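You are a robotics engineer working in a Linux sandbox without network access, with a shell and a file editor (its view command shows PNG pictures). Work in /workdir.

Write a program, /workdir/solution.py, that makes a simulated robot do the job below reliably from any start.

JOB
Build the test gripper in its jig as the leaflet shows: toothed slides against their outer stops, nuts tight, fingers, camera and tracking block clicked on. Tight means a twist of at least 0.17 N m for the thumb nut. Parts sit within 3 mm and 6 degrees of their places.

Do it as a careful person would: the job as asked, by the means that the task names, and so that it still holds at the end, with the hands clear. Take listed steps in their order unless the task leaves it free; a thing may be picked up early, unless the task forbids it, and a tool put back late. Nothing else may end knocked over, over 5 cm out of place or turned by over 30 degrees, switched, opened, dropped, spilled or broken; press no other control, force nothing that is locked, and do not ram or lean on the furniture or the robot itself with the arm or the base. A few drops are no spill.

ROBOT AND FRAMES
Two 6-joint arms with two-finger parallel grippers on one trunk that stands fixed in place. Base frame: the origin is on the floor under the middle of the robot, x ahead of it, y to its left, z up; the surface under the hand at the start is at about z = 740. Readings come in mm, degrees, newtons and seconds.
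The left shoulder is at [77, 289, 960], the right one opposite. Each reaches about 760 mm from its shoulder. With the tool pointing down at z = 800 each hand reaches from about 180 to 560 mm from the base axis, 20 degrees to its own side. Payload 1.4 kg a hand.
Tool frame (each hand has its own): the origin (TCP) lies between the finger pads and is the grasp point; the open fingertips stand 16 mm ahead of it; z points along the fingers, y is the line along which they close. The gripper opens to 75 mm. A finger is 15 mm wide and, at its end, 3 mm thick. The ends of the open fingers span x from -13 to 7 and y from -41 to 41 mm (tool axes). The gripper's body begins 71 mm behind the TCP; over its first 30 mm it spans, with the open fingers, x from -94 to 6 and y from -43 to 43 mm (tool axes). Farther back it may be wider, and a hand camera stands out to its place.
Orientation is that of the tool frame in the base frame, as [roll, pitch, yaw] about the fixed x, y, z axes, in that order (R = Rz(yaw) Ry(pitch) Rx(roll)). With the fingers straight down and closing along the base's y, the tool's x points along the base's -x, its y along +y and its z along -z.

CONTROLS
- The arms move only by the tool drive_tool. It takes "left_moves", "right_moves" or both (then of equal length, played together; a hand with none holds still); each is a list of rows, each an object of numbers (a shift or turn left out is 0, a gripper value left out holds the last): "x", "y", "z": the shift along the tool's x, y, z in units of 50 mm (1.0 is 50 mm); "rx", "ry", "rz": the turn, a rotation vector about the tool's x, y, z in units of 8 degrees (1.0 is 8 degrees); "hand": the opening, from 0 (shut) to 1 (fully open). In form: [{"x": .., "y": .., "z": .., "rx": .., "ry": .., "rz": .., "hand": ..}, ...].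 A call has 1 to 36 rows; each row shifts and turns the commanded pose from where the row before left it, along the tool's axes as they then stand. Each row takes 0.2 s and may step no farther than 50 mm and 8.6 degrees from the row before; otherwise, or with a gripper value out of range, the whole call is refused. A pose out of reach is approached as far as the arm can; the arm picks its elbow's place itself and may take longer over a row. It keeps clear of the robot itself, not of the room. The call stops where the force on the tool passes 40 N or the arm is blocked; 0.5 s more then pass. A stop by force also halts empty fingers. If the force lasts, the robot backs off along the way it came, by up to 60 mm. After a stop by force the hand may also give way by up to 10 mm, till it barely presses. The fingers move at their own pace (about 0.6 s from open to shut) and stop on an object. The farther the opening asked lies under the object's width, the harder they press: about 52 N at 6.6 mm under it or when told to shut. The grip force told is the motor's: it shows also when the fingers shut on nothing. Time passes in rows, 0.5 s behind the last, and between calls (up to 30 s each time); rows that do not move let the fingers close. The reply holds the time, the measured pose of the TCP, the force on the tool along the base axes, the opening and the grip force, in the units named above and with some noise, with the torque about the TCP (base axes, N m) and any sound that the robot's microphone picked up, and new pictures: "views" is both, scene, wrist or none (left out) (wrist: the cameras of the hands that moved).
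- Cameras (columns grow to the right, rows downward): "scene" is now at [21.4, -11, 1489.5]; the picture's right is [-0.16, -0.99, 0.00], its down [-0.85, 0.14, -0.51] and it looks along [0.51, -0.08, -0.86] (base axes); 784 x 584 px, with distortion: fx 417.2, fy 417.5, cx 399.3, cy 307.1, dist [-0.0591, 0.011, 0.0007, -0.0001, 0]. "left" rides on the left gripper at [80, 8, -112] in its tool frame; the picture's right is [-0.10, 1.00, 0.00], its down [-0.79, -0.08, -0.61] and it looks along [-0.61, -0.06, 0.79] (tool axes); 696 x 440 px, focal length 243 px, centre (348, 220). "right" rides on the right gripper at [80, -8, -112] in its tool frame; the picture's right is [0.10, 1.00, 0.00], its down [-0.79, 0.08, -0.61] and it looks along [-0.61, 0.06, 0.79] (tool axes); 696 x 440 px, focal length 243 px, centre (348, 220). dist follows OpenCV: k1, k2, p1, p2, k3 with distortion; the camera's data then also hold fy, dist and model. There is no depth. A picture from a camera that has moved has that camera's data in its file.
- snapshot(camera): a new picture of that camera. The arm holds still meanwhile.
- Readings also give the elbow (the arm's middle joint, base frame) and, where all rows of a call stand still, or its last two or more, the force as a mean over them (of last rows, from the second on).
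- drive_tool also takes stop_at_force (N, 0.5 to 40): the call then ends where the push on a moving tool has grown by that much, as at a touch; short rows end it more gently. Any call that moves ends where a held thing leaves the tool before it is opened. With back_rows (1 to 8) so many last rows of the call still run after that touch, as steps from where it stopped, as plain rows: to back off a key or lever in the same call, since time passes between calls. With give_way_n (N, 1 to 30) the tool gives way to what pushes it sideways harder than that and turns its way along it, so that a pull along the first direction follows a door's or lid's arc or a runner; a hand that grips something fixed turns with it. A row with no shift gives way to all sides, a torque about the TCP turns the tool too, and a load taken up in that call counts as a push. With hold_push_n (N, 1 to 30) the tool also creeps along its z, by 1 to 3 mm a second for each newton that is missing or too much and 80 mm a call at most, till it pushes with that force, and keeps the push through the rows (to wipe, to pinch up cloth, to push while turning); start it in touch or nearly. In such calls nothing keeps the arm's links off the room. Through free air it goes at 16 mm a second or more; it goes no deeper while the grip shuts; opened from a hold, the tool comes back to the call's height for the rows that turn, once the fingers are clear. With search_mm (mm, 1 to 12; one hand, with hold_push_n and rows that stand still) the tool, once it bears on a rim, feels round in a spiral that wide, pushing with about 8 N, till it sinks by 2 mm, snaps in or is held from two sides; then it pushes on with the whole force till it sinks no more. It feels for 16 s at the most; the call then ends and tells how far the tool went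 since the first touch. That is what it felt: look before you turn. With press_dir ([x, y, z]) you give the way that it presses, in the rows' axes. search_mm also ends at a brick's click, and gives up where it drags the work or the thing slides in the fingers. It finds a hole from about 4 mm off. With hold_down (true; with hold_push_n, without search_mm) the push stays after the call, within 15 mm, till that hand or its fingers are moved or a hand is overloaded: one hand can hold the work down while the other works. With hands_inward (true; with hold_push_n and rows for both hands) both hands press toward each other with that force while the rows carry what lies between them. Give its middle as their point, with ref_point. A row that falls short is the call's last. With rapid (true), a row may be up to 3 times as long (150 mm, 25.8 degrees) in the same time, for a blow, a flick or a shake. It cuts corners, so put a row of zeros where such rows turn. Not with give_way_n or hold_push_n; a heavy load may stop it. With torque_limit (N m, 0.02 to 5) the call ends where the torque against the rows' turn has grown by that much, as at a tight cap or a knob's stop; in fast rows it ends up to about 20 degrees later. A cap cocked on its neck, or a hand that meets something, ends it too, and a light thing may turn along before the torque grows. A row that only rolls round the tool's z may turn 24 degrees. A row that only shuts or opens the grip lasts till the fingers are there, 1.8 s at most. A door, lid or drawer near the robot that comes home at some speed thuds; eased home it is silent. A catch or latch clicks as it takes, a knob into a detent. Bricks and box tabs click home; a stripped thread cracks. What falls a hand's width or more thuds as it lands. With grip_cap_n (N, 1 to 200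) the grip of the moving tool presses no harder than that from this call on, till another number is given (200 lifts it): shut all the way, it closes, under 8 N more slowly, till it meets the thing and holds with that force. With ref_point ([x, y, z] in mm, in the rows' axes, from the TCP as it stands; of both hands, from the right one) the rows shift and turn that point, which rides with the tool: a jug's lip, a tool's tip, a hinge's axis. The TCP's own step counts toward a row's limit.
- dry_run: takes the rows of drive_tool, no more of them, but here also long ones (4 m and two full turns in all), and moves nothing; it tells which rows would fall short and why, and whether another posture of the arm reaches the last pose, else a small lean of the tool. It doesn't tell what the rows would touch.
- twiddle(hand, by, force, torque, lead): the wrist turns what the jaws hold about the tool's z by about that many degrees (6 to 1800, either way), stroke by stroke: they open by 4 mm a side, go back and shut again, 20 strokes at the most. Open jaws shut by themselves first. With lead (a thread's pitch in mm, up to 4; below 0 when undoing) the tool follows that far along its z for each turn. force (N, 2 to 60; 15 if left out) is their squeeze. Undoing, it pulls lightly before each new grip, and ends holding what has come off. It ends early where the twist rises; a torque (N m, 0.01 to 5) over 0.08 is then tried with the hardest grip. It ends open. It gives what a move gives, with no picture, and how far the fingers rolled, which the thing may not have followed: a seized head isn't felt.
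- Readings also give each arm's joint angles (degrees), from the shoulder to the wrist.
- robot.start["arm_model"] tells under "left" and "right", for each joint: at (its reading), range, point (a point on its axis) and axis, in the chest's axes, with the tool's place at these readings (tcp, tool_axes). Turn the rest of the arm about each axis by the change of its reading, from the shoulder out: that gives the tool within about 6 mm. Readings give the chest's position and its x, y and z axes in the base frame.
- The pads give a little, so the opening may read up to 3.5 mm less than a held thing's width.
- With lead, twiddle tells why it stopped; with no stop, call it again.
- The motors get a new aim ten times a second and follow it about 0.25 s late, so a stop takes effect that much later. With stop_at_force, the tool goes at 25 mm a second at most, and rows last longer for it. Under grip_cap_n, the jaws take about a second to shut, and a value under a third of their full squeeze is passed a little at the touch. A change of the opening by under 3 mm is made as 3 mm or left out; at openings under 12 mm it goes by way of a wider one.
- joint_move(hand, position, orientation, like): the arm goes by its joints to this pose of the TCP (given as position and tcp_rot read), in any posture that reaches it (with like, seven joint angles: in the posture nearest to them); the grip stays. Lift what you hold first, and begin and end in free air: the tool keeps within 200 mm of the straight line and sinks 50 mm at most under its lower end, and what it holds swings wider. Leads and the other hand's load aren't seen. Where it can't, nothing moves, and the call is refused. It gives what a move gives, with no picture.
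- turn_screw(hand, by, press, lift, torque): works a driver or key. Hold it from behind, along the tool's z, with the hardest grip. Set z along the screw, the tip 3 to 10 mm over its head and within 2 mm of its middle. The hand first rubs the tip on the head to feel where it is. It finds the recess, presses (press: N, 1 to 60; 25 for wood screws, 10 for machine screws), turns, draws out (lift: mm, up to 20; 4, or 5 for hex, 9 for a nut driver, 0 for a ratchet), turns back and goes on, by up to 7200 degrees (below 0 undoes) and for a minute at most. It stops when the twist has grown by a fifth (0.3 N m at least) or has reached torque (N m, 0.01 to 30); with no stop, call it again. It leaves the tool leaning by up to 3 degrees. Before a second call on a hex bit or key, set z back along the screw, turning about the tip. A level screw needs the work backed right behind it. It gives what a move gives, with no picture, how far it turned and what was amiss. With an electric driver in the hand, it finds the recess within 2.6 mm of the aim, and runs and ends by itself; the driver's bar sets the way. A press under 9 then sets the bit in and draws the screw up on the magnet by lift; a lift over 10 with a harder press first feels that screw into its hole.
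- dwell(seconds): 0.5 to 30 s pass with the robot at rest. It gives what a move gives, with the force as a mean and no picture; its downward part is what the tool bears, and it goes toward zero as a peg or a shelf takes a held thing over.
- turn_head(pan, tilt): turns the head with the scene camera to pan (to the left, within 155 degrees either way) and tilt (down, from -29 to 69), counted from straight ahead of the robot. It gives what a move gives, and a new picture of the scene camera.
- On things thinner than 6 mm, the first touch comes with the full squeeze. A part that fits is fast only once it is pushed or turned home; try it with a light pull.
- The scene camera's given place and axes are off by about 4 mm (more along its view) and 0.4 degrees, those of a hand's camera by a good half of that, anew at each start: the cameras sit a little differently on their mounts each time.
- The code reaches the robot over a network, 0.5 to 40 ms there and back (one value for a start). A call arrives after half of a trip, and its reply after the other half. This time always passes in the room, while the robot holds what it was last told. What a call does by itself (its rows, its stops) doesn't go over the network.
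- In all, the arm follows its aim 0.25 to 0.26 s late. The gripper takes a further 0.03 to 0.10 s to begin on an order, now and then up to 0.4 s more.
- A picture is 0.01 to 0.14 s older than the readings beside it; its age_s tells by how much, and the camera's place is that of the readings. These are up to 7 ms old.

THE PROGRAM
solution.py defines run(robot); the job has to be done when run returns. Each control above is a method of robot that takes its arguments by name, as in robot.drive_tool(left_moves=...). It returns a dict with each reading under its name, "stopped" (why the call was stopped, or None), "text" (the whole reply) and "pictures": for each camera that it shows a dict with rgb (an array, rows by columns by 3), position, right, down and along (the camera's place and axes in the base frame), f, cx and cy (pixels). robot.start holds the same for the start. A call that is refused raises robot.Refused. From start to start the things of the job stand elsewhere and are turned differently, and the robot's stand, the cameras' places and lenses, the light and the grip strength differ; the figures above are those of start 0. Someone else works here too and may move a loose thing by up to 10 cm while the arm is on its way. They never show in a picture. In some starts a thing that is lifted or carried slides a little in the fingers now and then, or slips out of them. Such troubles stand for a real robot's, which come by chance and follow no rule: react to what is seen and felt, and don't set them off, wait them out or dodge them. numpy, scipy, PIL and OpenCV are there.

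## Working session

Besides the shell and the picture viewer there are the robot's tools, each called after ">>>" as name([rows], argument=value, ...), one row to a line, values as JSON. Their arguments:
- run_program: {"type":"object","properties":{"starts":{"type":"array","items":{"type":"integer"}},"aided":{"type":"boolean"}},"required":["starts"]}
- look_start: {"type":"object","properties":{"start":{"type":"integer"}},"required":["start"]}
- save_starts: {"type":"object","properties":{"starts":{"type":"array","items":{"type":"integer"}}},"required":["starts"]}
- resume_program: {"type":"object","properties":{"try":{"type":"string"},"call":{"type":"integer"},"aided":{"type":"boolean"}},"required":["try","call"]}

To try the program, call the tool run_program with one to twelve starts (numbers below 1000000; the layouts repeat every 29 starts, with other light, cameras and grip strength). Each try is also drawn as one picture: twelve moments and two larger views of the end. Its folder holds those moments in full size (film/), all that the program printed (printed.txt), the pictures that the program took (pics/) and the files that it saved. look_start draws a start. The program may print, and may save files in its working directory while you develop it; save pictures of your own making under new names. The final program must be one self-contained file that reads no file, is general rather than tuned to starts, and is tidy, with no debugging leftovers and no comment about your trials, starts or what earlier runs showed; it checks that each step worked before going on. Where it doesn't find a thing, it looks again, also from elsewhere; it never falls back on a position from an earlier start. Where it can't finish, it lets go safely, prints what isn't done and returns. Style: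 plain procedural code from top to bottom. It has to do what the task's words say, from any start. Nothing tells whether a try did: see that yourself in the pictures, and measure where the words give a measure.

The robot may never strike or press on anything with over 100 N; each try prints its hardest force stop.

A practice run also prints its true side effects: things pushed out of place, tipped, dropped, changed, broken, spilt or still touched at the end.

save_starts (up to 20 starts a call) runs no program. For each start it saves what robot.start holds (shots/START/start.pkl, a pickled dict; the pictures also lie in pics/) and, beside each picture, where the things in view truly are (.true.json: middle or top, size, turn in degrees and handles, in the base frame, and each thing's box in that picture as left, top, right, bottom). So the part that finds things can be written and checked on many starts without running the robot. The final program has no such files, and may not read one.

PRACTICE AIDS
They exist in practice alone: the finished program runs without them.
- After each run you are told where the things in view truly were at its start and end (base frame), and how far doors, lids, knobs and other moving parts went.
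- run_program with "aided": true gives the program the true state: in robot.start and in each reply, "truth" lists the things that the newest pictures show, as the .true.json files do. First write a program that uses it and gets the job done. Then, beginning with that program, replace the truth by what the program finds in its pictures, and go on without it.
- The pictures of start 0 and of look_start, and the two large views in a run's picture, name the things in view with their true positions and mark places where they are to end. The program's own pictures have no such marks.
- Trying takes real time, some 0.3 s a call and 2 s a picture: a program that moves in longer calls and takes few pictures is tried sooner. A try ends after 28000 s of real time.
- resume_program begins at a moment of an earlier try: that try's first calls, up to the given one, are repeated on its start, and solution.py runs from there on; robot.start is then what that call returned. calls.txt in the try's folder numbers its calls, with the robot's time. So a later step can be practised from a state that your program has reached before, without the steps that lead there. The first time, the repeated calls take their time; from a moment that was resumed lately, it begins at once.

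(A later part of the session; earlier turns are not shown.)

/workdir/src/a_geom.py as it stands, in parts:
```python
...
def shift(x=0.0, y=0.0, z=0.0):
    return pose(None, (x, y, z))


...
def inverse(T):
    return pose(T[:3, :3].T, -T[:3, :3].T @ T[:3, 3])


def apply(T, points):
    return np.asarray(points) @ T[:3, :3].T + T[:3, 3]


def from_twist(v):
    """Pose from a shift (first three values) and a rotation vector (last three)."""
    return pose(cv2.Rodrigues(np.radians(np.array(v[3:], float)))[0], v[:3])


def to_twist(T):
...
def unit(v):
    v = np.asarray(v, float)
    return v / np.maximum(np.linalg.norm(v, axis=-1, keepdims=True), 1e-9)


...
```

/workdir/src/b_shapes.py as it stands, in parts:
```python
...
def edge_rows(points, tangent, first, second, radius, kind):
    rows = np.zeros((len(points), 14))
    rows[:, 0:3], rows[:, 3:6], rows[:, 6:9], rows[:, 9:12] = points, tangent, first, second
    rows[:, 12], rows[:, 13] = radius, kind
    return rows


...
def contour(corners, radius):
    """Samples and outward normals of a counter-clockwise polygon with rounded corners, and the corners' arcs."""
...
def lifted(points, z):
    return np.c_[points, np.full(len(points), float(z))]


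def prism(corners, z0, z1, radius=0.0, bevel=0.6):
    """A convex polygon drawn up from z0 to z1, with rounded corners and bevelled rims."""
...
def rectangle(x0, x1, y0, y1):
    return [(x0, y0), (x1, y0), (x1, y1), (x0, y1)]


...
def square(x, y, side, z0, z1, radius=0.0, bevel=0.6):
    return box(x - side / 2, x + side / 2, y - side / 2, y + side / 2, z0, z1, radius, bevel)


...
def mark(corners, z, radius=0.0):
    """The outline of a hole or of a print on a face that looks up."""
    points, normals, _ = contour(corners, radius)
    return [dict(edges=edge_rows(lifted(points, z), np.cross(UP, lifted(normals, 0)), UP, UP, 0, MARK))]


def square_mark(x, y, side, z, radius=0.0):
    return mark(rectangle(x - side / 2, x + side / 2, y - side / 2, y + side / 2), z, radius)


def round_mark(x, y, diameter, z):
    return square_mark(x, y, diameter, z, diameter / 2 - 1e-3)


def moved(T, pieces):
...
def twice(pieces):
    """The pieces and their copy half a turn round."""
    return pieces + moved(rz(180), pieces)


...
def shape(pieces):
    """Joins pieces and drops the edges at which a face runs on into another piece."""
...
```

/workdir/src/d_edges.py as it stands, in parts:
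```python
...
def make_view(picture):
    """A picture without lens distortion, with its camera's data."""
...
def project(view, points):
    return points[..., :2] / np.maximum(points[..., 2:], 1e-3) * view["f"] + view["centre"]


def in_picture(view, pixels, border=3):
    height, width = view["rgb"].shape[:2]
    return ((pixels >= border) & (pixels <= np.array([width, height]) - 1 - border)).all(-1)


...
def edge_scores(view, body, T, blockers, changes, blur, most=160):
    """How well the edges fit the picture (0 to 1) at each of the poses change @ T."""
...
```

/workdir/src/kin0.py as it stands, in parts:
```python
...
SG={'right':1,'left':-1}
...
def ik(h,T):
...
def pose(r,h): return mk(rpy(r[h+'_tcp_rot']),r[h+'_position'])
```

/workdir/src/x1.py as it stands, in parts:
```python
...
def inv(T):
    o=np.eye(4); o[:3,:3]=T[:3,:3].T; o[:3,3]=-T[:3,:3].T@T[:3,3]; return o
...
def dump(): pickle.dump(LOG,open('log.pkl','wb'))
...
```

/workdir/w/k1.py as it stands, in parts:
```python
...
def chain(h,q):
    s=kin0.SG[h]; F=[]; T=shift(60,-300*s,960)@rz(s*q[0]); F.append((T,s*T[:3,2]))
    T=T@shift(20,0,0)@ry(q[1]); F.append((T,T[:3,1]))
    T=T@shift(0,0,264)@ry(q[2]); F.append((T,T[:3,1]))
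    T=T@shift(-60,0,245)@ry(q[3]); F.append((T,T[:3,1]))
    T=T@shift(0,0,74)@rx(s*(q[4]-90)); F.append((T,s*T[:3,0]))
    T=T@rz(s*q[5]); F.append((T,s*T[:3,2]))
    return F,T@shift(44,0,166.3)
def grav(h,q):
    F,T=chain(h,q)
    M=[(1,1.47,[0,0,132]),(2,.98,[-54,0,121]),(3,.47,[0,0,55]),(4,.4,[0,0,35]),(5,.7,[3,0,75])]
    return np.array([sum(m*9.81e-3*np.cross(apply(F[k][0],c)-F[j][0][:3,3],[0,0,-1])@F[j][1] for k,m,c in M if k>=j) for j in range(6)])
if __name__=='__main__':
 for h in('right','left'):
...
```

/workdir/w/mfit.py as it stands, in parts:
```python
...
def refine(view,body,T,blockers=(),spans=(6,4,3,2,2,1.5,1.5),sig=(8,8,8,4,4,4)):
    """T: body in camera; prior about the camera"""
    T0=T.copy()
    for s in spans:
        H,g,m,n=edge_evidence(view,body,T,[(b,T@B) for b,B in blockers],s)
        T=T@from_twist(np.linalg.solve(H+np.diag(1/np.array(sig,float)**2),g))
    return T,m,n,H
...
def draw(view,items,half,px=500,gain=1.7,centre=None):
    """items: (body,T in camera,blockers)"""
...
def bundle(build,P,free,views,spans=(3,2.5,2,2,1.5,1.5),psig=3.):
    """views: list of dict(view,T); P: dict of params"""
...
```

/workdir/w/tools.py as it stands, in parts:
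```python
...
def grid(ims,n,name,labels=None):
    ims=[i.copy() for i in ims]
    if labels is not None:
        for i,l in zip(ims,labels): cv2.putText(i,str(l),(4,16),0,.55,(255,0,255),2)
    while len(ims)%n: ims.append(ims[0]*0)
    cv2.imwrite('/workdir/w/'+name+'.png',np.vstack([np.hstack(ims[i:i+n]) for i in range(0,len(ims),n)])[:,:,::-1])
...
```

View /workdir/w/a.png

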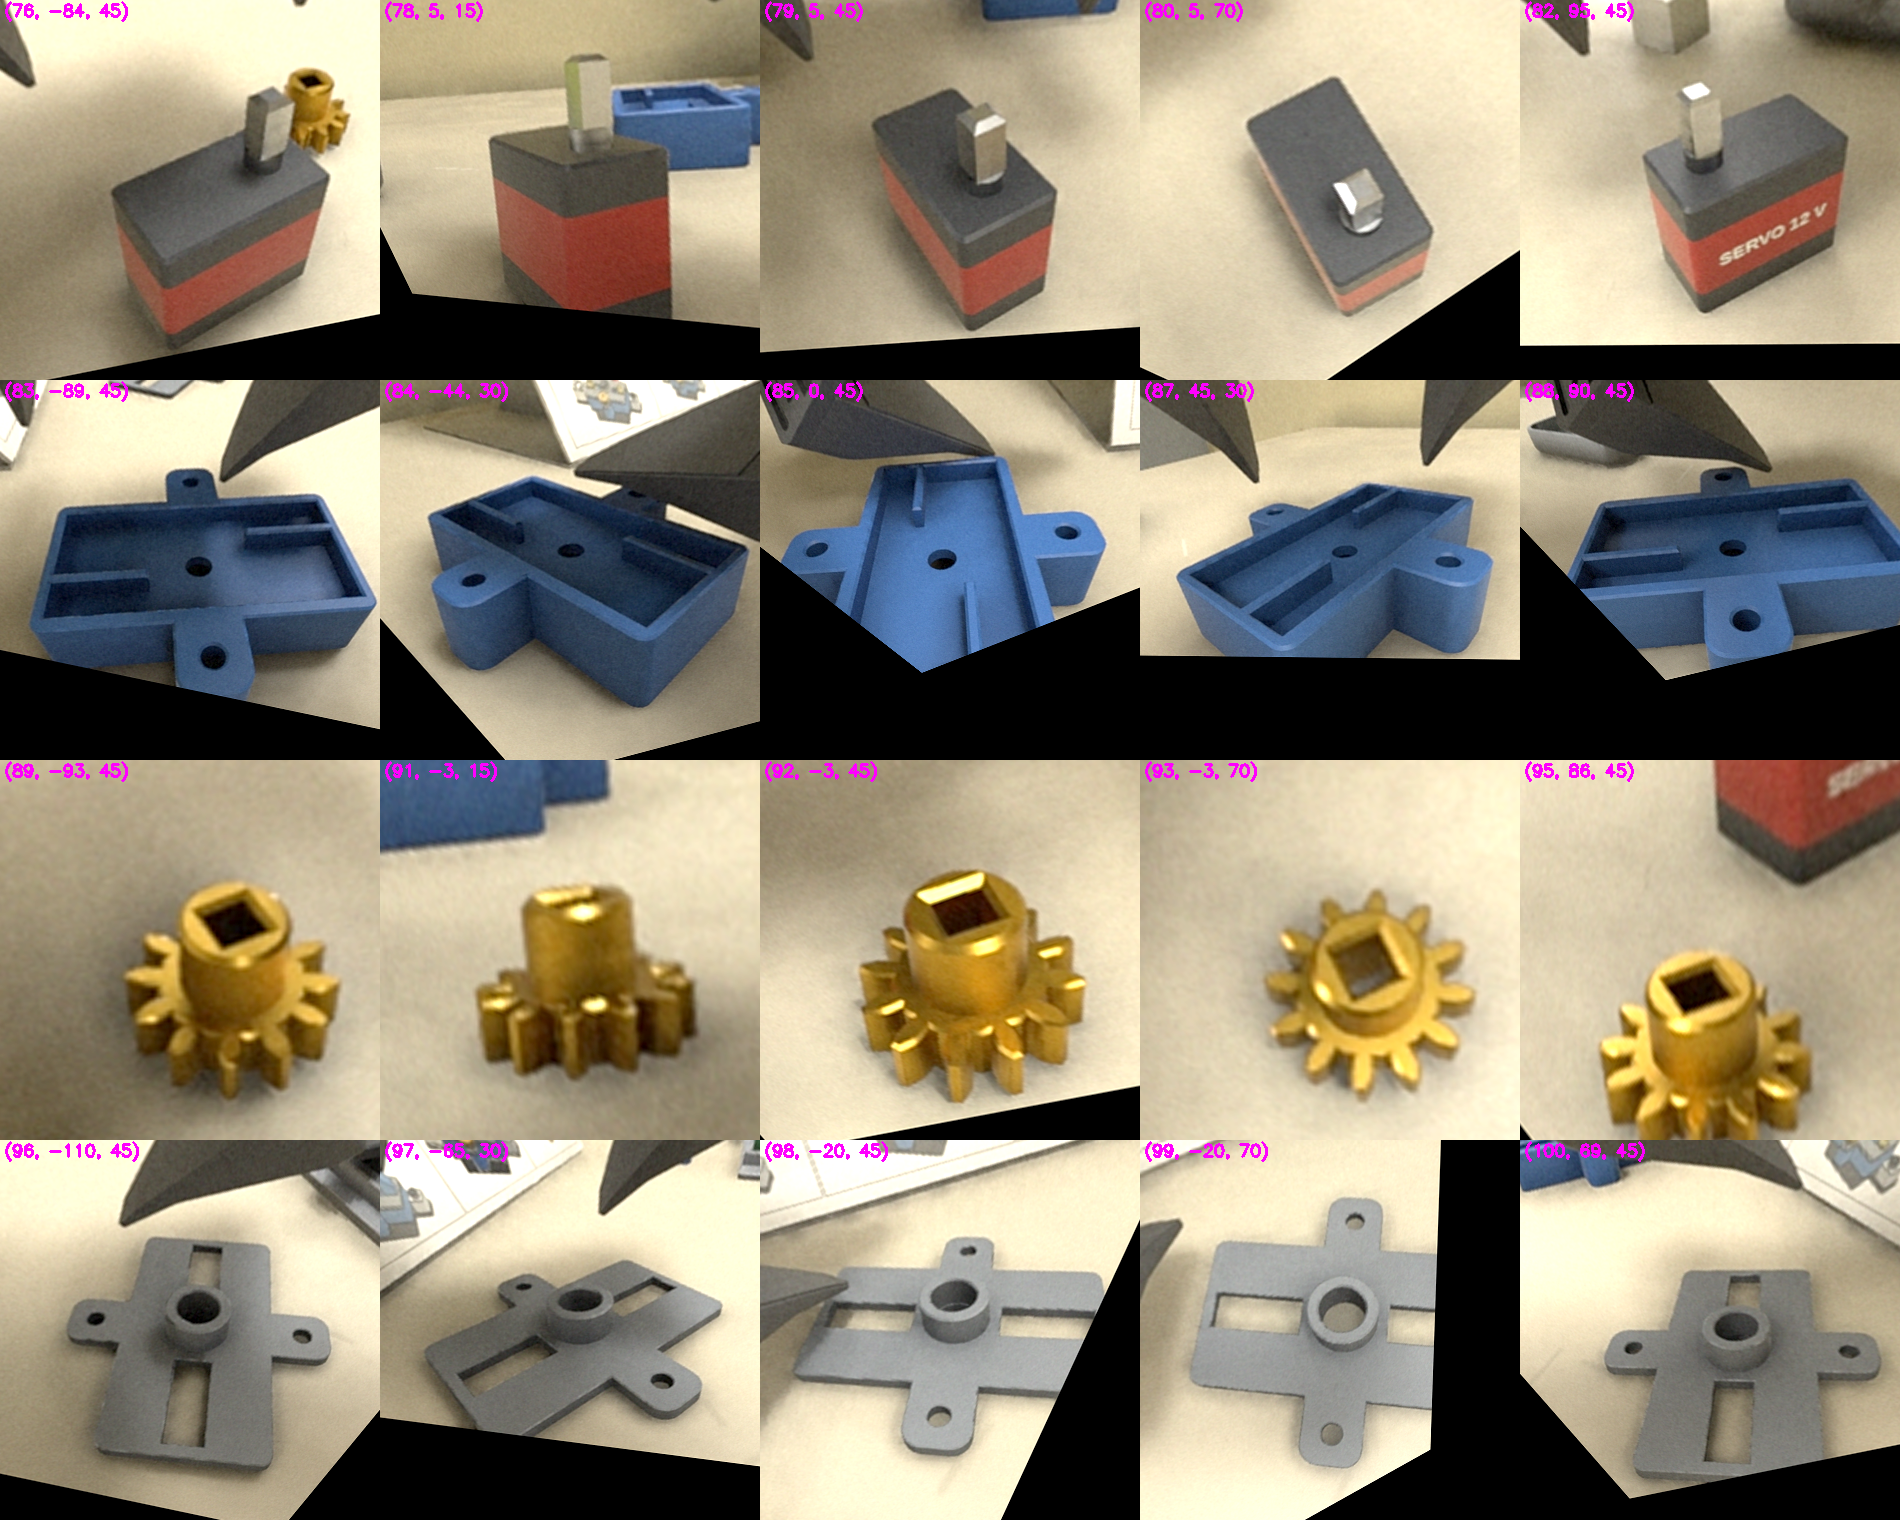

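View /workdir/w/b.png

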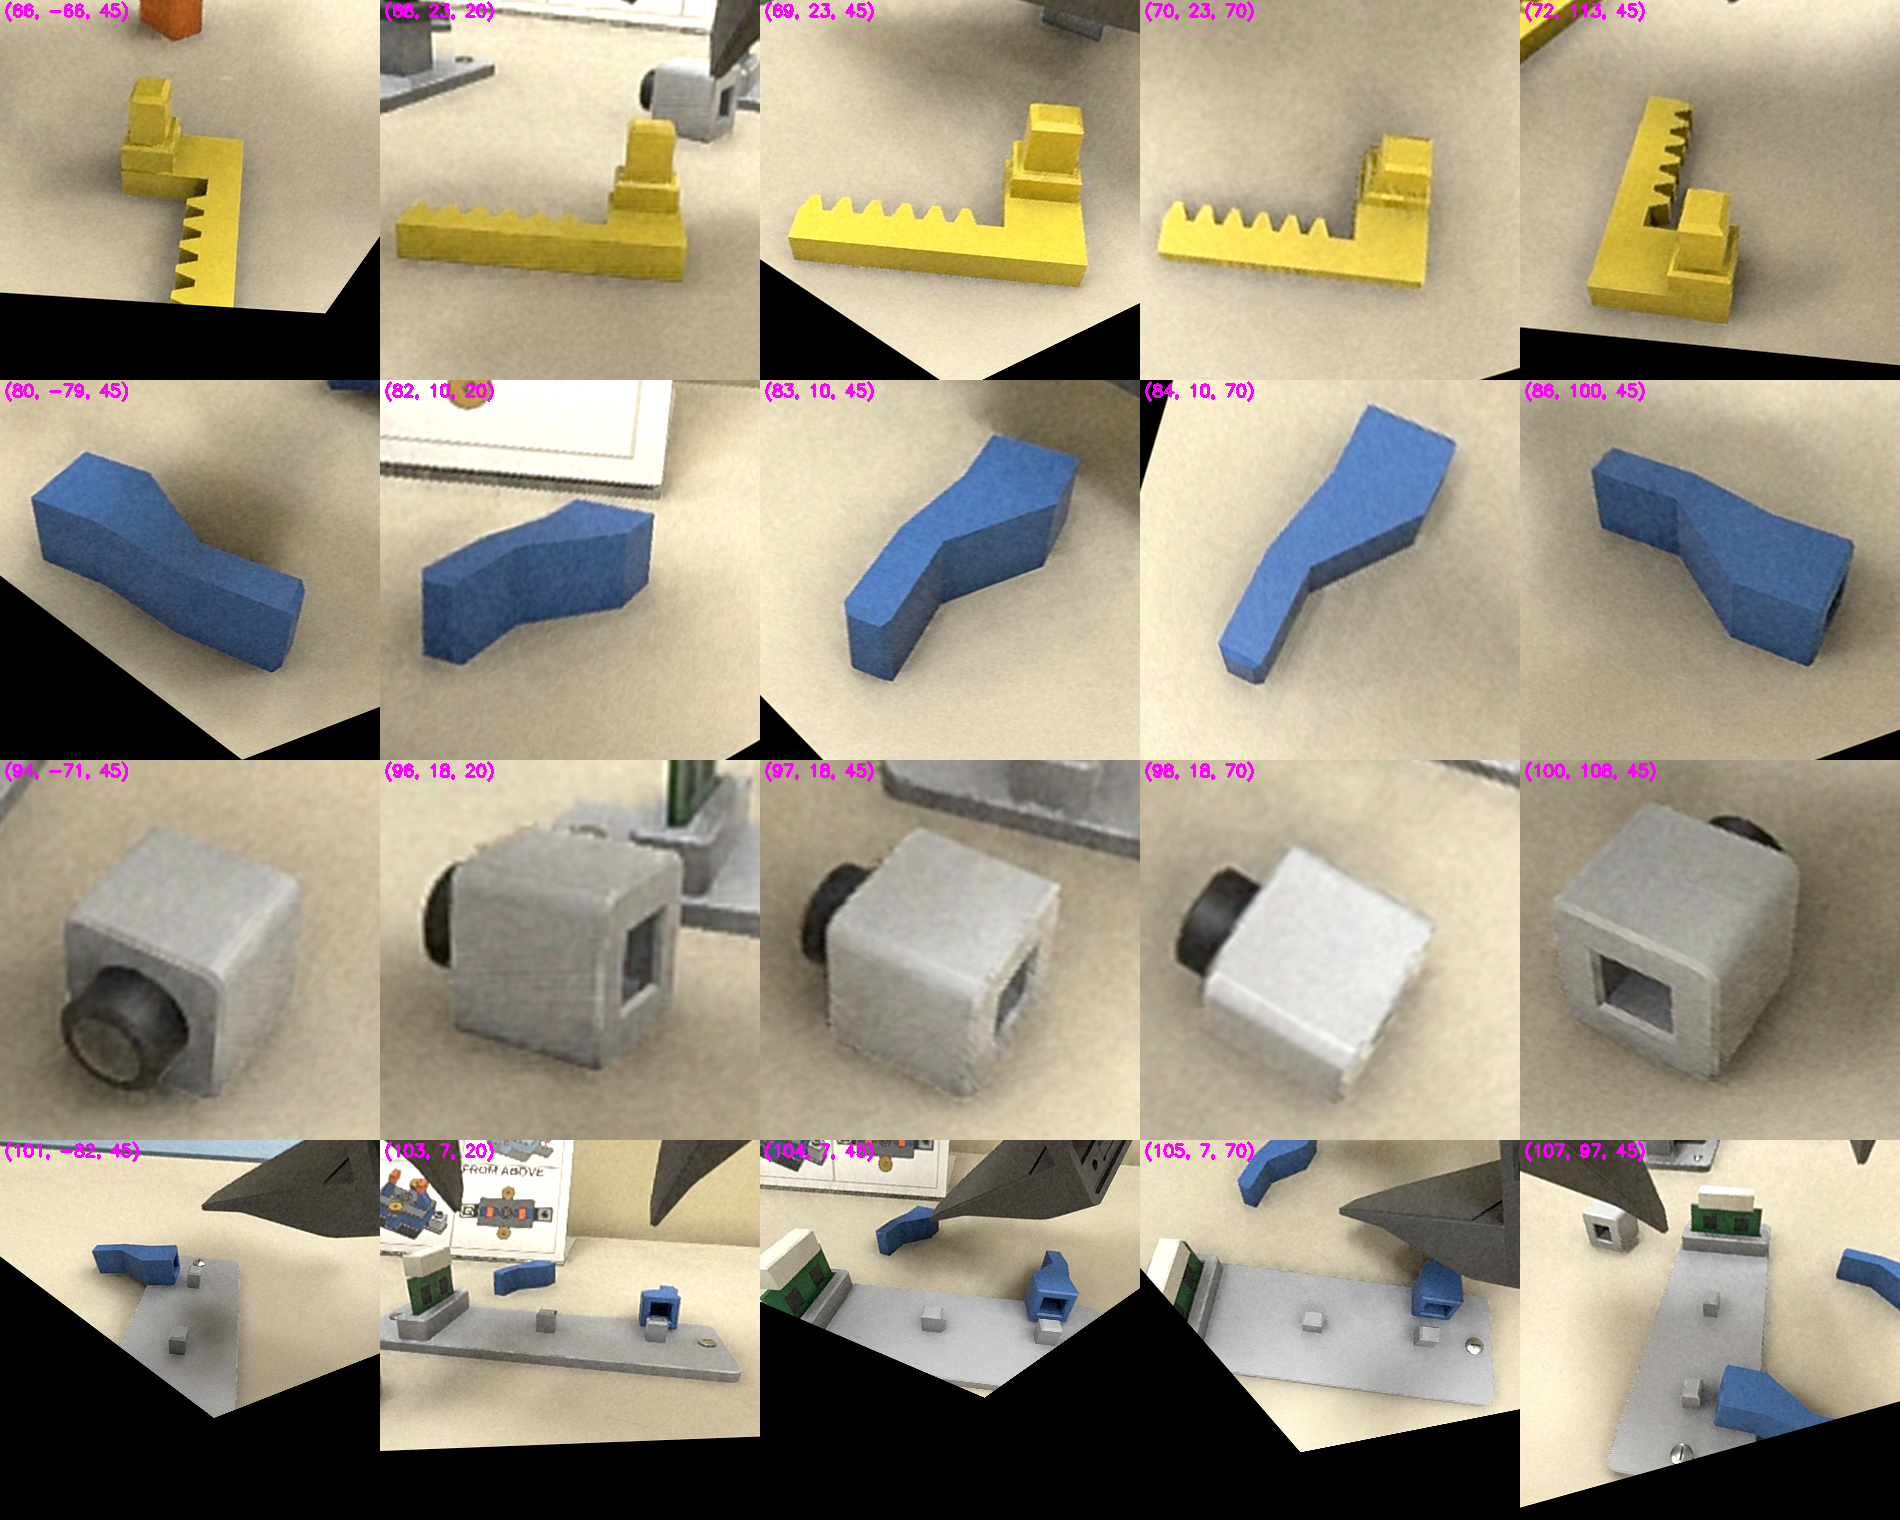

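```bash
cd /workdir/w && rm V.pkl V2.pkl && cat > p1.py <<'E'
from mfit import *
import kin0,k1
from scipy.optimize import least_squares
# calibrated cameras for start 1 from the housing views
def calibrate():
    P,V=k1.P,k1.V; out={}
    for h in('right','left'):
        W=[v for v in V if v['e']['cam']==h]
        for v in W:
            v['q']=kin0.ik(h,kin0.pose(v['e']['read'],h)); v['g']=k1.grav(h,v['q'])
            w,U=np.linalg.eigh(np.linalg.inv(np.linalg.inv(v['H'])*4+np.diag([.5,.5,.5,.25,.25,.25])**2)); v['L']=(U*np.sqrt(w)).T
        def res(x):
            X=x.reshape(-1,6)
            return np.r_[np.concatenate([v['L']@to_twist(inverse(v['T'])@inverse(cam(h,v['q'],X))@k1.A) for v in W]),(X/np.array([[1,1,1,2,2,3],[2,2,2,.3,.3,.3],[.3,.3,.5,2,2,2],[2,2,2,.3,.3,.3]])).ravel()]
        out[h]=least_squares(res,np.zeros(24)).x.reshape(-1,6); print(h,out[h])
    return out
def cam(h,q,X):
    B=shift(60,-300*kin0.SG[h],960)
    return B@from_twist(X[3])@inverse(B)@k1.chain(h,q+X[0]+X[2]*k1.grav(h,q))[1]@k1.MOUNT[h]@from_twist(X[1])
C=calibrate()
out=[]
for run in('007','008','006'):
    for i,e in enumerate(pickle.load(open(f'../runs/{run}_start1/log.pkl','rb'))):
        if e['cam']=='scene' or e.get('tg') in('step',None): continue
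        h=e['cam']; q=kin0.ik(h,kin0.pose(e['read'],h))
        out.append(dict(run=run,i=i,tg=e['tg'],h=h,pic=e['pic'],C=cam(h,q,C[h]),az=e.get('az'),el=e.get('el'),w=e['read'][h+'_grip_width']))
pickle.dump(out,open('S1.pkl','wb'))
import collections; print(collections.Counter((o['run'],o['tg']) for o in out))
E
python p1.py
```

```text
right [[ 0.58 -0.77  0.62  0.35  2.34 -1.52]
 [-0.01  0.16 -2.17 -0.05 -0.05 -0.05]
 [-0.    0.12 -0.1   0.5   0.55 -0.1 ]
 [ 1.49  3.16  0.66 -0.06 -0.76  0.05]]
left [[ 0.55  0.2  -0.06  2.29  2.38 -4.72]
 [-1.17  0.71  3.2   0.02 -0.18  0.  ]
 [ 0.    0.05 -0.07  0.41  0.84  0.34]
 [ 5.9  -5.96 -0.64 -0.07 -0.81 -0.05]]
Counter({('006', 'jig'): 41, ('007', 'jig'): 16, ('007', 'card'): 7, ('007', 'slide1'): 7, ('007', 'slide2'): 7, ('007', 'tip2'): 7, ('007', 'camera'): 7, ('007', 'servo'): 7, ('007', 'pinion'): 7, ('007', 'block'): 7, ('008', 'slide2'): 7, ('008', 'tip2'): 7, ('008', 'finger1'): 7, ('008', 'finger2'): 7, ('008', 'camera'): 7, ('008', 'rack'): 7, ('008', 'nut1'): 7, ('008', 'slide1'): 7, ('007', 'finger1'): 6, ('007', 'nut1'): 6, ('007', 'finger2'): 6, ('007', 'rack'): 6, ('007', 'deck'): 6, ('007', 'cover'): 5, ('006', 'card'): 5, ('006', 'slide1'): 5, ('006', 'slide2'): 5, ('006', 'tip1'): 5, ('006', 'tip2'): 5, ('006', 'finger1'): 5, ('006', 'nut1'): 5, ('006', 'finger2'): 5, ('006', 'camera'): 5, ('006', 'rack'): 5, ('006', 'servo'): 5, ('006', 'pinion'): 5, ('006', 'nut2'): 5, ('006', 'block'): 5, ('006', 'hand'): 5, ('006', 'own'): 5, ('006', 'deck'): 4, ('006', 'cover'): 4})
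```

```bash
cd /workdir/w && cat > p2.py <<'E'
from mfit import *
S1=pickle.load(open('S1.pkl','rb'))
def side_mark(corners,T,radius=0): return moved(T,mark(corners,0,radius))
def servo(P):
    p=box(P['x0'],P['x0']+40,-P['y'],P['y'],0,P['h'],P['r'],P['b'])+rod(0,0,P['cd'],P['h'],P['cz'],0.2)+square(0,0,P['s'],P['cz'],53,0,P['sb'])
    for z in(P['z0'],P['z1']):
        pts,n,_=contour(rectangle(P['x0'],P['x0']+40,-P['y'],P['y']),P['r']); n=lifted(n,0)
        p+=[dict(edges=edge_rows(lifted(pts,z),np.cross(UP,n),n,n,0,MARK))]
    return p
def deck(P):
    p=box(-50,50,-P['y'],P['y'],0,P['h'],P['r'],P['b'])+box(-P['ex'],P['ex'],-48,48,0,P['h'],P['er'],P['b'])
    p+=mark(rectangle(-P['ix'],P['ix'],-P['iy'],P['iy']),P['h']-.3)+twice(round_mark(0,P['hy'],P['hd'],P['h']-.3))+round_mark(0,0,P['cd'],P['fz'])
    p+=twice(mark(rectangle(P['r0'],P['ix'],P['ra'],P['rb']),P['rz']))
    return p
def cover(P):
    p=box(-50,50,-P['y'],P['y'],0,P['h'],P['r'],P['b'])+box(-P['ex'],P['ex'],-48,48,0,P['h'],P['er'],P['b'])
    p+=twice(mark(rectangle(P['s0'],P['s1'],-P['sy'],P['sy']),P['h']-.2)+round_mark(0,P['hy'],P['hd'],P['h']-.2))
    p+=rod(0,0,P['bd'],P['h'],P['bz'],P['b'])+round_mark(0,0,P['cd'],P['bz']-.2)
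    return p
def pinion(P):
    p=rod(0,0,P['rd'],0,P['h'],0)+rod(0,0,P['hd'],P['h'],P['hz'],P['b'])+square_mark(0,0,P['s'],P['hz']-.4)
    for k in range(12): p+=moved(rz(30*k+P['ph']),prism([(P['rd']/2-.5,-P['w0']),(12,-P['w1']),(14,-P['w2']),(14,P['w2']),(12,P['w1']),(P['rd']/2-.5,P['w0'])],0,P['h'],0,P['tb']))
    return p
def slide(P):
    p=box(-P['x0'],P['x1'],P['y0'],P['y1'],0,P['h'],0,0)+box(P['x1']-58,P['x1'],P['y0'],P['yr'],0,P['h'],0,0)
    for k in range(6):
        x=P['t0']-k*2*np.pi
        p+=prism([(x-P['w0'],P['yr']),(x+P['w0'],P['yr']),(x+P['w1'],P['yt']),(x-P['w1'],P['yt'])],0,P['h'],0,0)
    p+=box(-P['ax'],P['ax'],-P['ay'],P['ay'],P['h'],P['az'],0,P['ab'])+square(0,0,P['s'],P['az'],P['top'],0,P['sb'])
    return p
def finger(P):
    T=shift(0,8,0)@rx(90)
    a=[(-P['x0'],0),(P['x1'],0),(P['x1'],P['z1']),(-P['x0'],P['z0'])]
    b=[(-P['x0'],P['z0']),(P['x1'],P['z1']),(P['b1'],P['z3']),(P['b0'],P['z2'])]
    c=[(P['b0'],P['z2']),(P['b1'],P['z3']),(P['b1'],54-P['ch']),(P['b1']-P['ch'],54),(P['b0']+P['ch'],54),(P['b0'],54-P['ch'])]
    return sum((moved(T,prism(k,0,16,0,0)) for k in(a,b,c)),[])+side_mark(rectangle(-P['s'],P['s'],-P['s'],P['s']),rx(180))
def camera(P):
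    return square(0,0,24,0,P['h'],P['r'],P['b'])+rod(0,0,P['ld'],P['h'],P['lz'],P['lb'])+side_mark(rectangle(-P['s'],P['s'],-P['s'],P['s']),shift(0,0,.4)@rx(180))
def block(P): return square(0,0,24,0,P['h'],P['r'],P['b'])+square_mark(0,0,P['m'],P['h'])
def tip(P): return box(-P['x'],P['x'],-11,11,0,P['h'],P['r'],P['b'])
def nut(P): return rod(0,0,P['bd'],0,P['z0'],.4)+rod(0,0,P['d'],P['z0'],P['h'],P['b'])+round_mark(0,0,P['hd'],P['h']-.3)
def card(P):
    return box(-P['t'],P['t'],-20,20,0,P['z0'],0,0)+box(P['x0'],P['x1'],-P['y'],P['y'],P['z0'],35,0,P['b'])
M=dict(
servo=(servo,dict(x0=-10,y=11,h=34,r=2,b=.6,cd=8,cz=38,s=6,sb=1,z0=6,z1=25),shift(469,337,740)@rz(31)@shift(-10,0,0),'007',40),
deck=(deck,dict(y=27,h=25,r=4,b=.6,ex=10,er=6,ix=46,iy=23,hy=38,hd=7.5,cd=9,fz=16,r0=16,ra=8,rb=10.5,rz=25),shift(630,305,740)@rz(-179),'007',70),
cover=(cover,dict(y=27,h=4,r=4,b=.6,ex=10,er=6,s0=13,s1=46,sy=6.5,hy=38,hd=7.5,bd=22,bz=16,cd=15),shift(636,80,740)@rz(60),'007',70),
pinion=(pinion,dict(rd=19,h=7.5,hd=14,hz=19,b=.8,s=7,ph=0,w0=1.6,w1=1.3,w2=.5,tb=.3),shift(438,280,740)@rz(-162),'007',22),
slide2=(slide,dict(x0=7,x1=7,y0=-21,y1=7,h=8,yr=-14.5,t0=-15.5,w0=2.2,w1=.7,yt=-10,ax=6,ay=6,az=13,ab=.5,s=10,top=26,sb=1.2),shift(389,-154,740)@rz(-72)@shift(22,7,0),'008',38),
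finger1=(finger,dict(x0=9,x1=9,z0=16,z1=16,b0=-13,b1=-5,z2=36,z3=36,ch=1.2,s=5.5),None,'008',36),
camera=(camera,dict(h=24,r=2.5,b=.8,ld=15,lz=30,lb=.8,s=5.8),None,'008',25),
block=(block,dict(h=24,r=2.5,b=.8,m=18),shift(439,457,740)@rz(-127),'007',25),
tip2=(tip,dict(x=7,h=19,r=3,b=1),shift(436,-248,740)@rz(61),'008',20),
nut1=(nut,dict(bd=14,z0=6,d=24.5,h=16,b=.8,hd=6),shift(297,-32,740)@rz(36),'008',20),
card=(card,dict(t=.8,z0=25,x0=-4,x1=4,y=20,b=.5),shift(565,-164,745)@rz(-90),'007',35))
def views(tg,run): return [o for o in S1 if o['tg']==tg and o['run']==run]
if __name__=='__main__':
    ims=[]
    for tg in sys.argv[1:]:
        f,P,T,run,half=M[tg]; body=shape(f(P)); W=views(tg,run)
        for o in [W[int(k)] for k in np.linspace(0,len(W)-1,4)]:
            v=make_view(o['pic']); ims.append(draw(v,[(body,inverse(o['C'])@T,())],half*1.2,300))
    tools.grid(ims,4,'a')
E
python p2.py block tip2 nut1 card slide2
```

```text
(no output)
```

View /workdir/w/a.png

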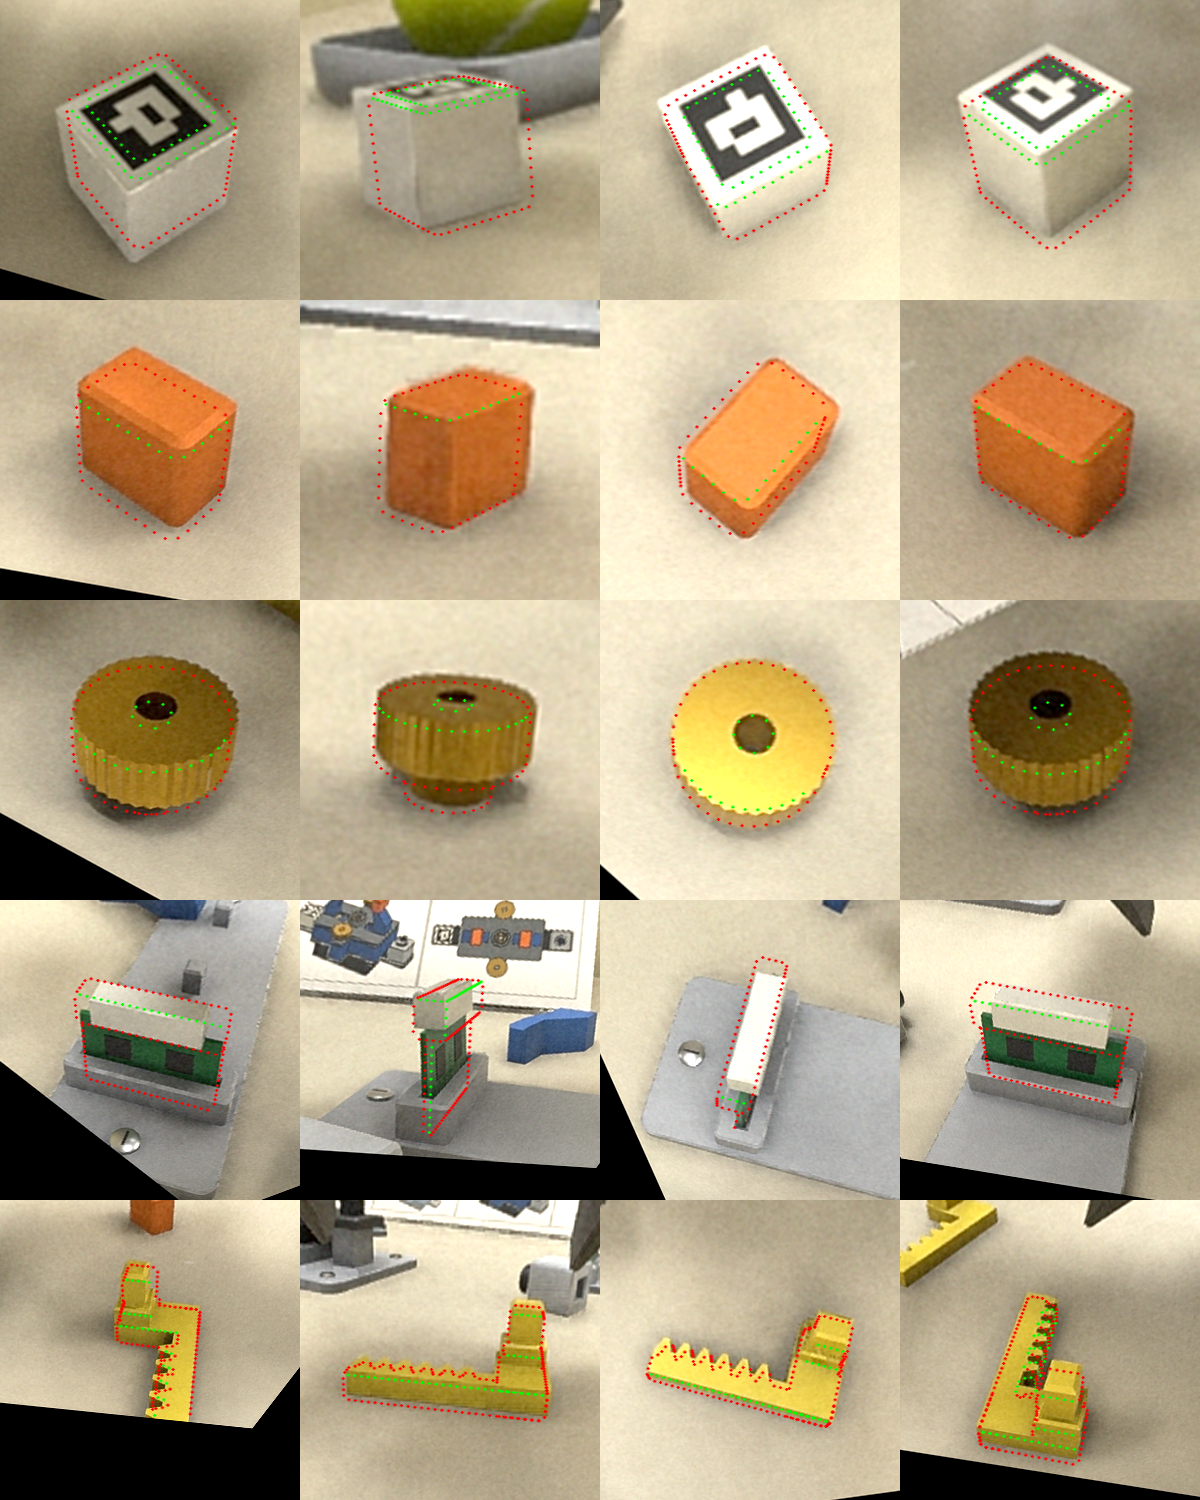

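```bash
cd /workdir/w && cat > p3.py <<'E'
from p2 import *
import p2
def card(P):
    return box(-P['t'],P['t'],-20,20,P['zb'],P['z1'],0,0)+box(-4,4,-P['y'],P['y'],P['z0'],35,0,P['b'])
M['card']=(card,dict(t=.8,z0=25,z1=28,y=16,b=.5,zb=9),shift(565,-164,745)@rz(-90)@ry(-3),'007',35)
# lying parts: try the options
def lying(c,centre):
    return [shift(*c)@rz(y)@rx(90)@rz(k)@shift(*-np.array(centre)) for y in range(0,360,3) for k in(0,180)]
R={}
ims=[]
for tg in sys.argv[1:]:
    f,P,T,run,half=M[tg]; body=shape(f(P)); W=views(tg,run); V=[]
    vs=[make_view(o['pic']) for o in W]
    if T is None:
        C=lying(tools.TG[tg],body['centre'])
        s=[sum(edge_scores(v,body,inverse(o['C'])@c,[],np.eye(4)[None],3)[0] for v,o in zip(vs,W)) for c in C]
        T=C[np.argmax(s)]; print(tg,'lying',np.argmax(s)//2*3,np.argmax(s)%2)
    for o,v in zip(W,vs):
        T0=inverse(o['C'])@T
        if not in_picture(v,project(v,apply(T0,body['centre'])),10): continue
        d=unit(apply(T0,body['centre'])); u=unit(np.cross(d,[0,1,0])); w=np.cross(d,u)
        G=np.array(list(itertools.product(np.arange(-3,3.1,.5),repeat=2))); Cc=np.array([shift(*(a*u+b*w)) for a,b in G])
        T1=Cc[edge_scores(v,body,T0,[],Cc,1.5).argmax()]@T0
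        T1,m,n,H=refine(v,body,T1,spans=(3,2,2),sig=(2,2,2,.3,.3,.5))
        V.append(dict(view=v,T=T1))
    fixed=dict(servo=['x0'],pinion=[],card=['zb'],slide2=['x1'],nut1=['h'],tip2=[]).get(tg,[])
    P=bundle(f,P,[k for k in P if k not in fixed],V,spans=(3,3,2.5,2,2,1.5,1.5),psig=1.)
    print(tg,[to_twist(inverse(T)@o['C']@v['T']).round(1) for o,v in zip(W,V)][:3])
    body=shape(f(P))
    for k in np.linspace(0,len(V)-1,4): ims.append(draw(V[int(k)]['view'],[(body,V[int(k)]['T'],())],half*1.05,400))
tools.grid(ims,4,'a')
E
python p3.py servo deck cover pinion
```

```text
y=10.95(0.04) h=34.16(0.14) r=2.22(0.14) b=-0.04(0.11) cd=8.02(0.13) cz=39.25(0.20) s=6.09(0.06) sb=1.65(0.24) z0=7.66(0.16) z1=25.96(0.14) fit [0.65 0.57 0.54 0.64 0.77 0.71 0.75]
servo [array([ 0.5,  2.8,  1.3,  0.2, -0.1,  0.5]), array([ 1.6,  0.7,  1.4, -1.2, -0.9,  2.5]), array([-0.4,  1.3,  2.2, -0.1, -0.6,  0.1])]
y=27.09(0.03) h=23.84(0.07) r=4.58(0.13) b=0.34(0.05) ex=10.08(0.03) er=6.45(0.14) ix=46.40(0.05) iy=22.30(0.04) hy=37.96(0.07) hd=6.53(0.08) cd=9.00(1.00) fz=16.00(1.00) r0=16.77(0.28) ra=8.04(0.12) rb=9.82(0.07) rz=23.70(0.08) fit [0.7  0.61 0.68 0.7  0.63 0.72]
deck [array([-0.4, -0.6,  1.3, -0.1,  0. ,  0.2]), array([-0.4, -2.7,  1.6, -0.1, -0.2,  0.4]), array([ 0.5, -1.1,  1.9, -0.1, -0. ,  0.3])]
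y=27.08(0.04) h=4.15(0.10) r=4.52(0.20) b=0.36(0.08) ex=10.15(0.04) er=6.49(0.15) s0=13.00(0.25) s1=45.87(0.13) sy=6.48(0.05) hy=37.97(0.09) hd=6.59(0.12) bd=22.72(0.12) bz=14.96(0.12) cd=14.90(0.13) fit [0.62 0.7  0.72 0.66 0.64]
cover [array([ 3.1, -0.4,  1.1,  0. ,  0. ,  0.4]), array([1.8, 0.2, 1.8, 0. , 0. , 0.3]), array([0.6, 1.1, 1.4, 0. , 0.1, 0.3])]
rd=19.46(0.12) h=7.14(0.12) hd=13.98(0.09) hz=19.26(0.12) b=1.35(0.12) s=7.98(0.12) ph=0.05(0.55) w0=1.43(0.11) w1=1.39(0.07) w2=0.62(0.04) tb=-0.14(0.09) fit [0.61 0.59 0.62 0.61 0.63 0.55 0.66]
pinion [array([-0.2, -1. , -0.3, -0.2,  0.1, -0.2]), array([-0.9, -0.9,  0.6, -0.3, -0.3, -0.3]), array([-1.1, -0.3,  0.4,  0. ,  0.3, -0.4])]
```

View /workdir/w/a.png

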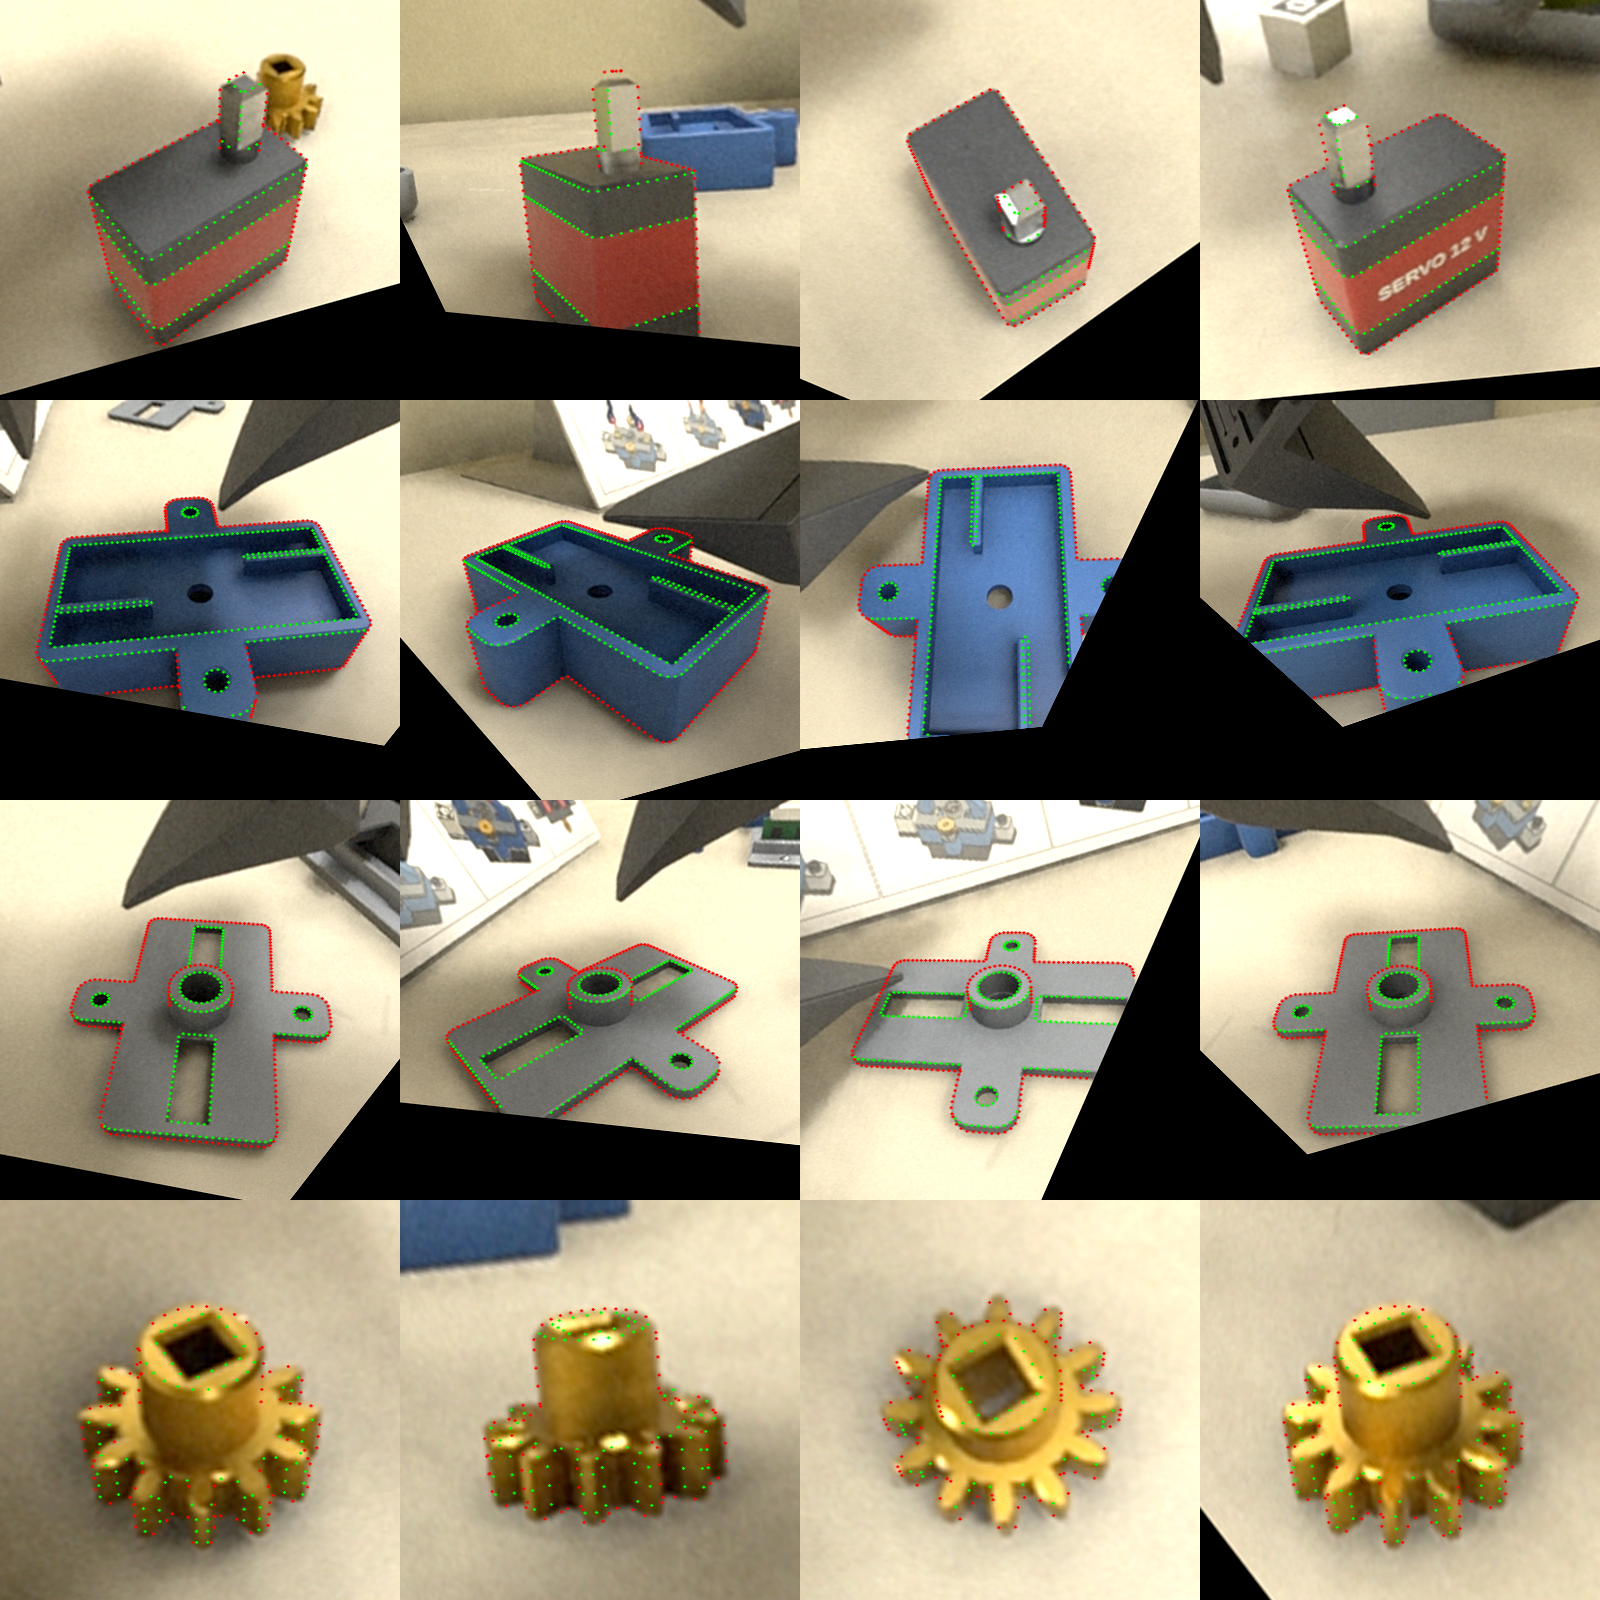

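```bash
cd /workdir/w && python p3.py slide2 finger1 camera card block tip2 nut1 && python -c "
import cv2
im=cv2.imread('a.png'); cv2.imwrite('a.png',im[:1600])"
```

```text
x0=8.38(0.13) y0=-21.77(0.14) y1=6.36(0.18) h=7.69(0.07) yr=-14.16(0.15) t0=-16.83(0.07) w0=2.47(0.10) w1=0.71(0.10) yt=-10.26(0.16) ax=6.33(0.19) ay=5.68(0.23) az=13.03(1.00) ab=1.11(1.00) s=9.98(0.17) top=26.69(0.40) sb=2.55(0.53) fit [0.65 0.63 0.68 0.72 0.79 0.7  0.69]
slide2 [array([-0.7,  1.2,  2.4,  0.5,  0.7, -0.1]), array([ 0.8,  1.7,  1.9,  0.6, -0.6, -0.4]), array([0.6, 0.6, 1.8, 0. , 0.2, 0.6])]
finger1 lying 255 0
x0=9.11(0.47) x1=9.23(0.47) z0=15.56(0.48) z1=15.81(0.14) b0=-13.21(0.47) b1=-4.99(0.47) z2=34.23(0.46) z3=34.16(0.17) ch=0.72(0.12) s=5.50(1.00) fit [0.67 0.64 0.74 0.77 0.86 0.78 0.74]
finger1 [array([ 1.3, -1.1, -0. , -0.7, -0.7,  0. ]), array([ 2.3, -1.5, -2.4, -0.7, -0.6,  0. ]), array([-1.3, -0.5, -1.2, -0.6,  0.4,  0.4])]
camera lying 171 0
h=23.03(0.20) r=2.71(0.26) b=1.07(0.15) ld=14.88(0.20) lz=29.59(0.29) lb=0.06(0.32) s=6.14(0.10) fit [0.49 0.6  0.66 0.58 0.6  0.53 0.61]
camera [array([-0.1, -0. , -1. ,  1.1, -3.5, -0.1]), array([ 0.2,  0.5, -0.8,  0.8, -3.6, -0.3]), array([-1. ,  0.9, -1. , -0.3, -2. , -0.7])]
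t=0.68(0.05) z0=26.53(0.12) z1=27.91(0.17) y=15.02(0.07) b=-0.15(0.09) fit [0.8  0.72 0.73 0.69 0.82 0.74 0.73]
card [array([ 1.8,  0.7,  0. ,  0.8, -1.7,  0.8]), array([ 3.3,  1.3, -0.9,  0.5, -1.6,  0.6]), array([ 1.4, -4.3,  1.1, -0.7, -1.2,  0.8])]
h=23.56(0.13) r=1.60(0.19) b=0.71(0.09) m=16.78(0.11) fit [0.73 0.83 0.59 0.74 0.73 0.62 0.73]
block [array([-3.3, -3.1,  3. , -0.7,  0.1, -0.2]), array([ 0.2, -4.7,  2.3, -0.5,  0. ,  0.1]), array([ 1.5, -3.6,  2.4, -0.3, -2.2, -1.8])]
x=7.06(0.05) h=17.93(0.23) r=2.40(0.18) b=0.37(0.15) fit [0.83 0.85 0.82 0.88 0.88 0.8  0.8 ]
tip2 [array([-1.7, -0.6,  2.3, -1. ,  1.4,  0.3]), array([-0.8,  0.2,  2.2, -2. ,  0.8, -0.3]), array([-2. ,  0.3,  2.3, -1.6, -1.6, -0.5])]
bd=14.42(0.35) z0=6.29(0.14) d=25.09(0.20) b=0.53(0.10) hd=6.31(0.12) fit [0.79 0.76 0.76 0.78 0.75 0.82 0.81]
nut1 [array([-0.5, -0.3,  1.5,  0.2, -0.2,  0.1]), array([-0.3,  0.2,  1.7,  0.1,  0.1,  0.1]), array([ 0.7, -0.4,  1.1, -0.1,  0.5, -0.1])]
```

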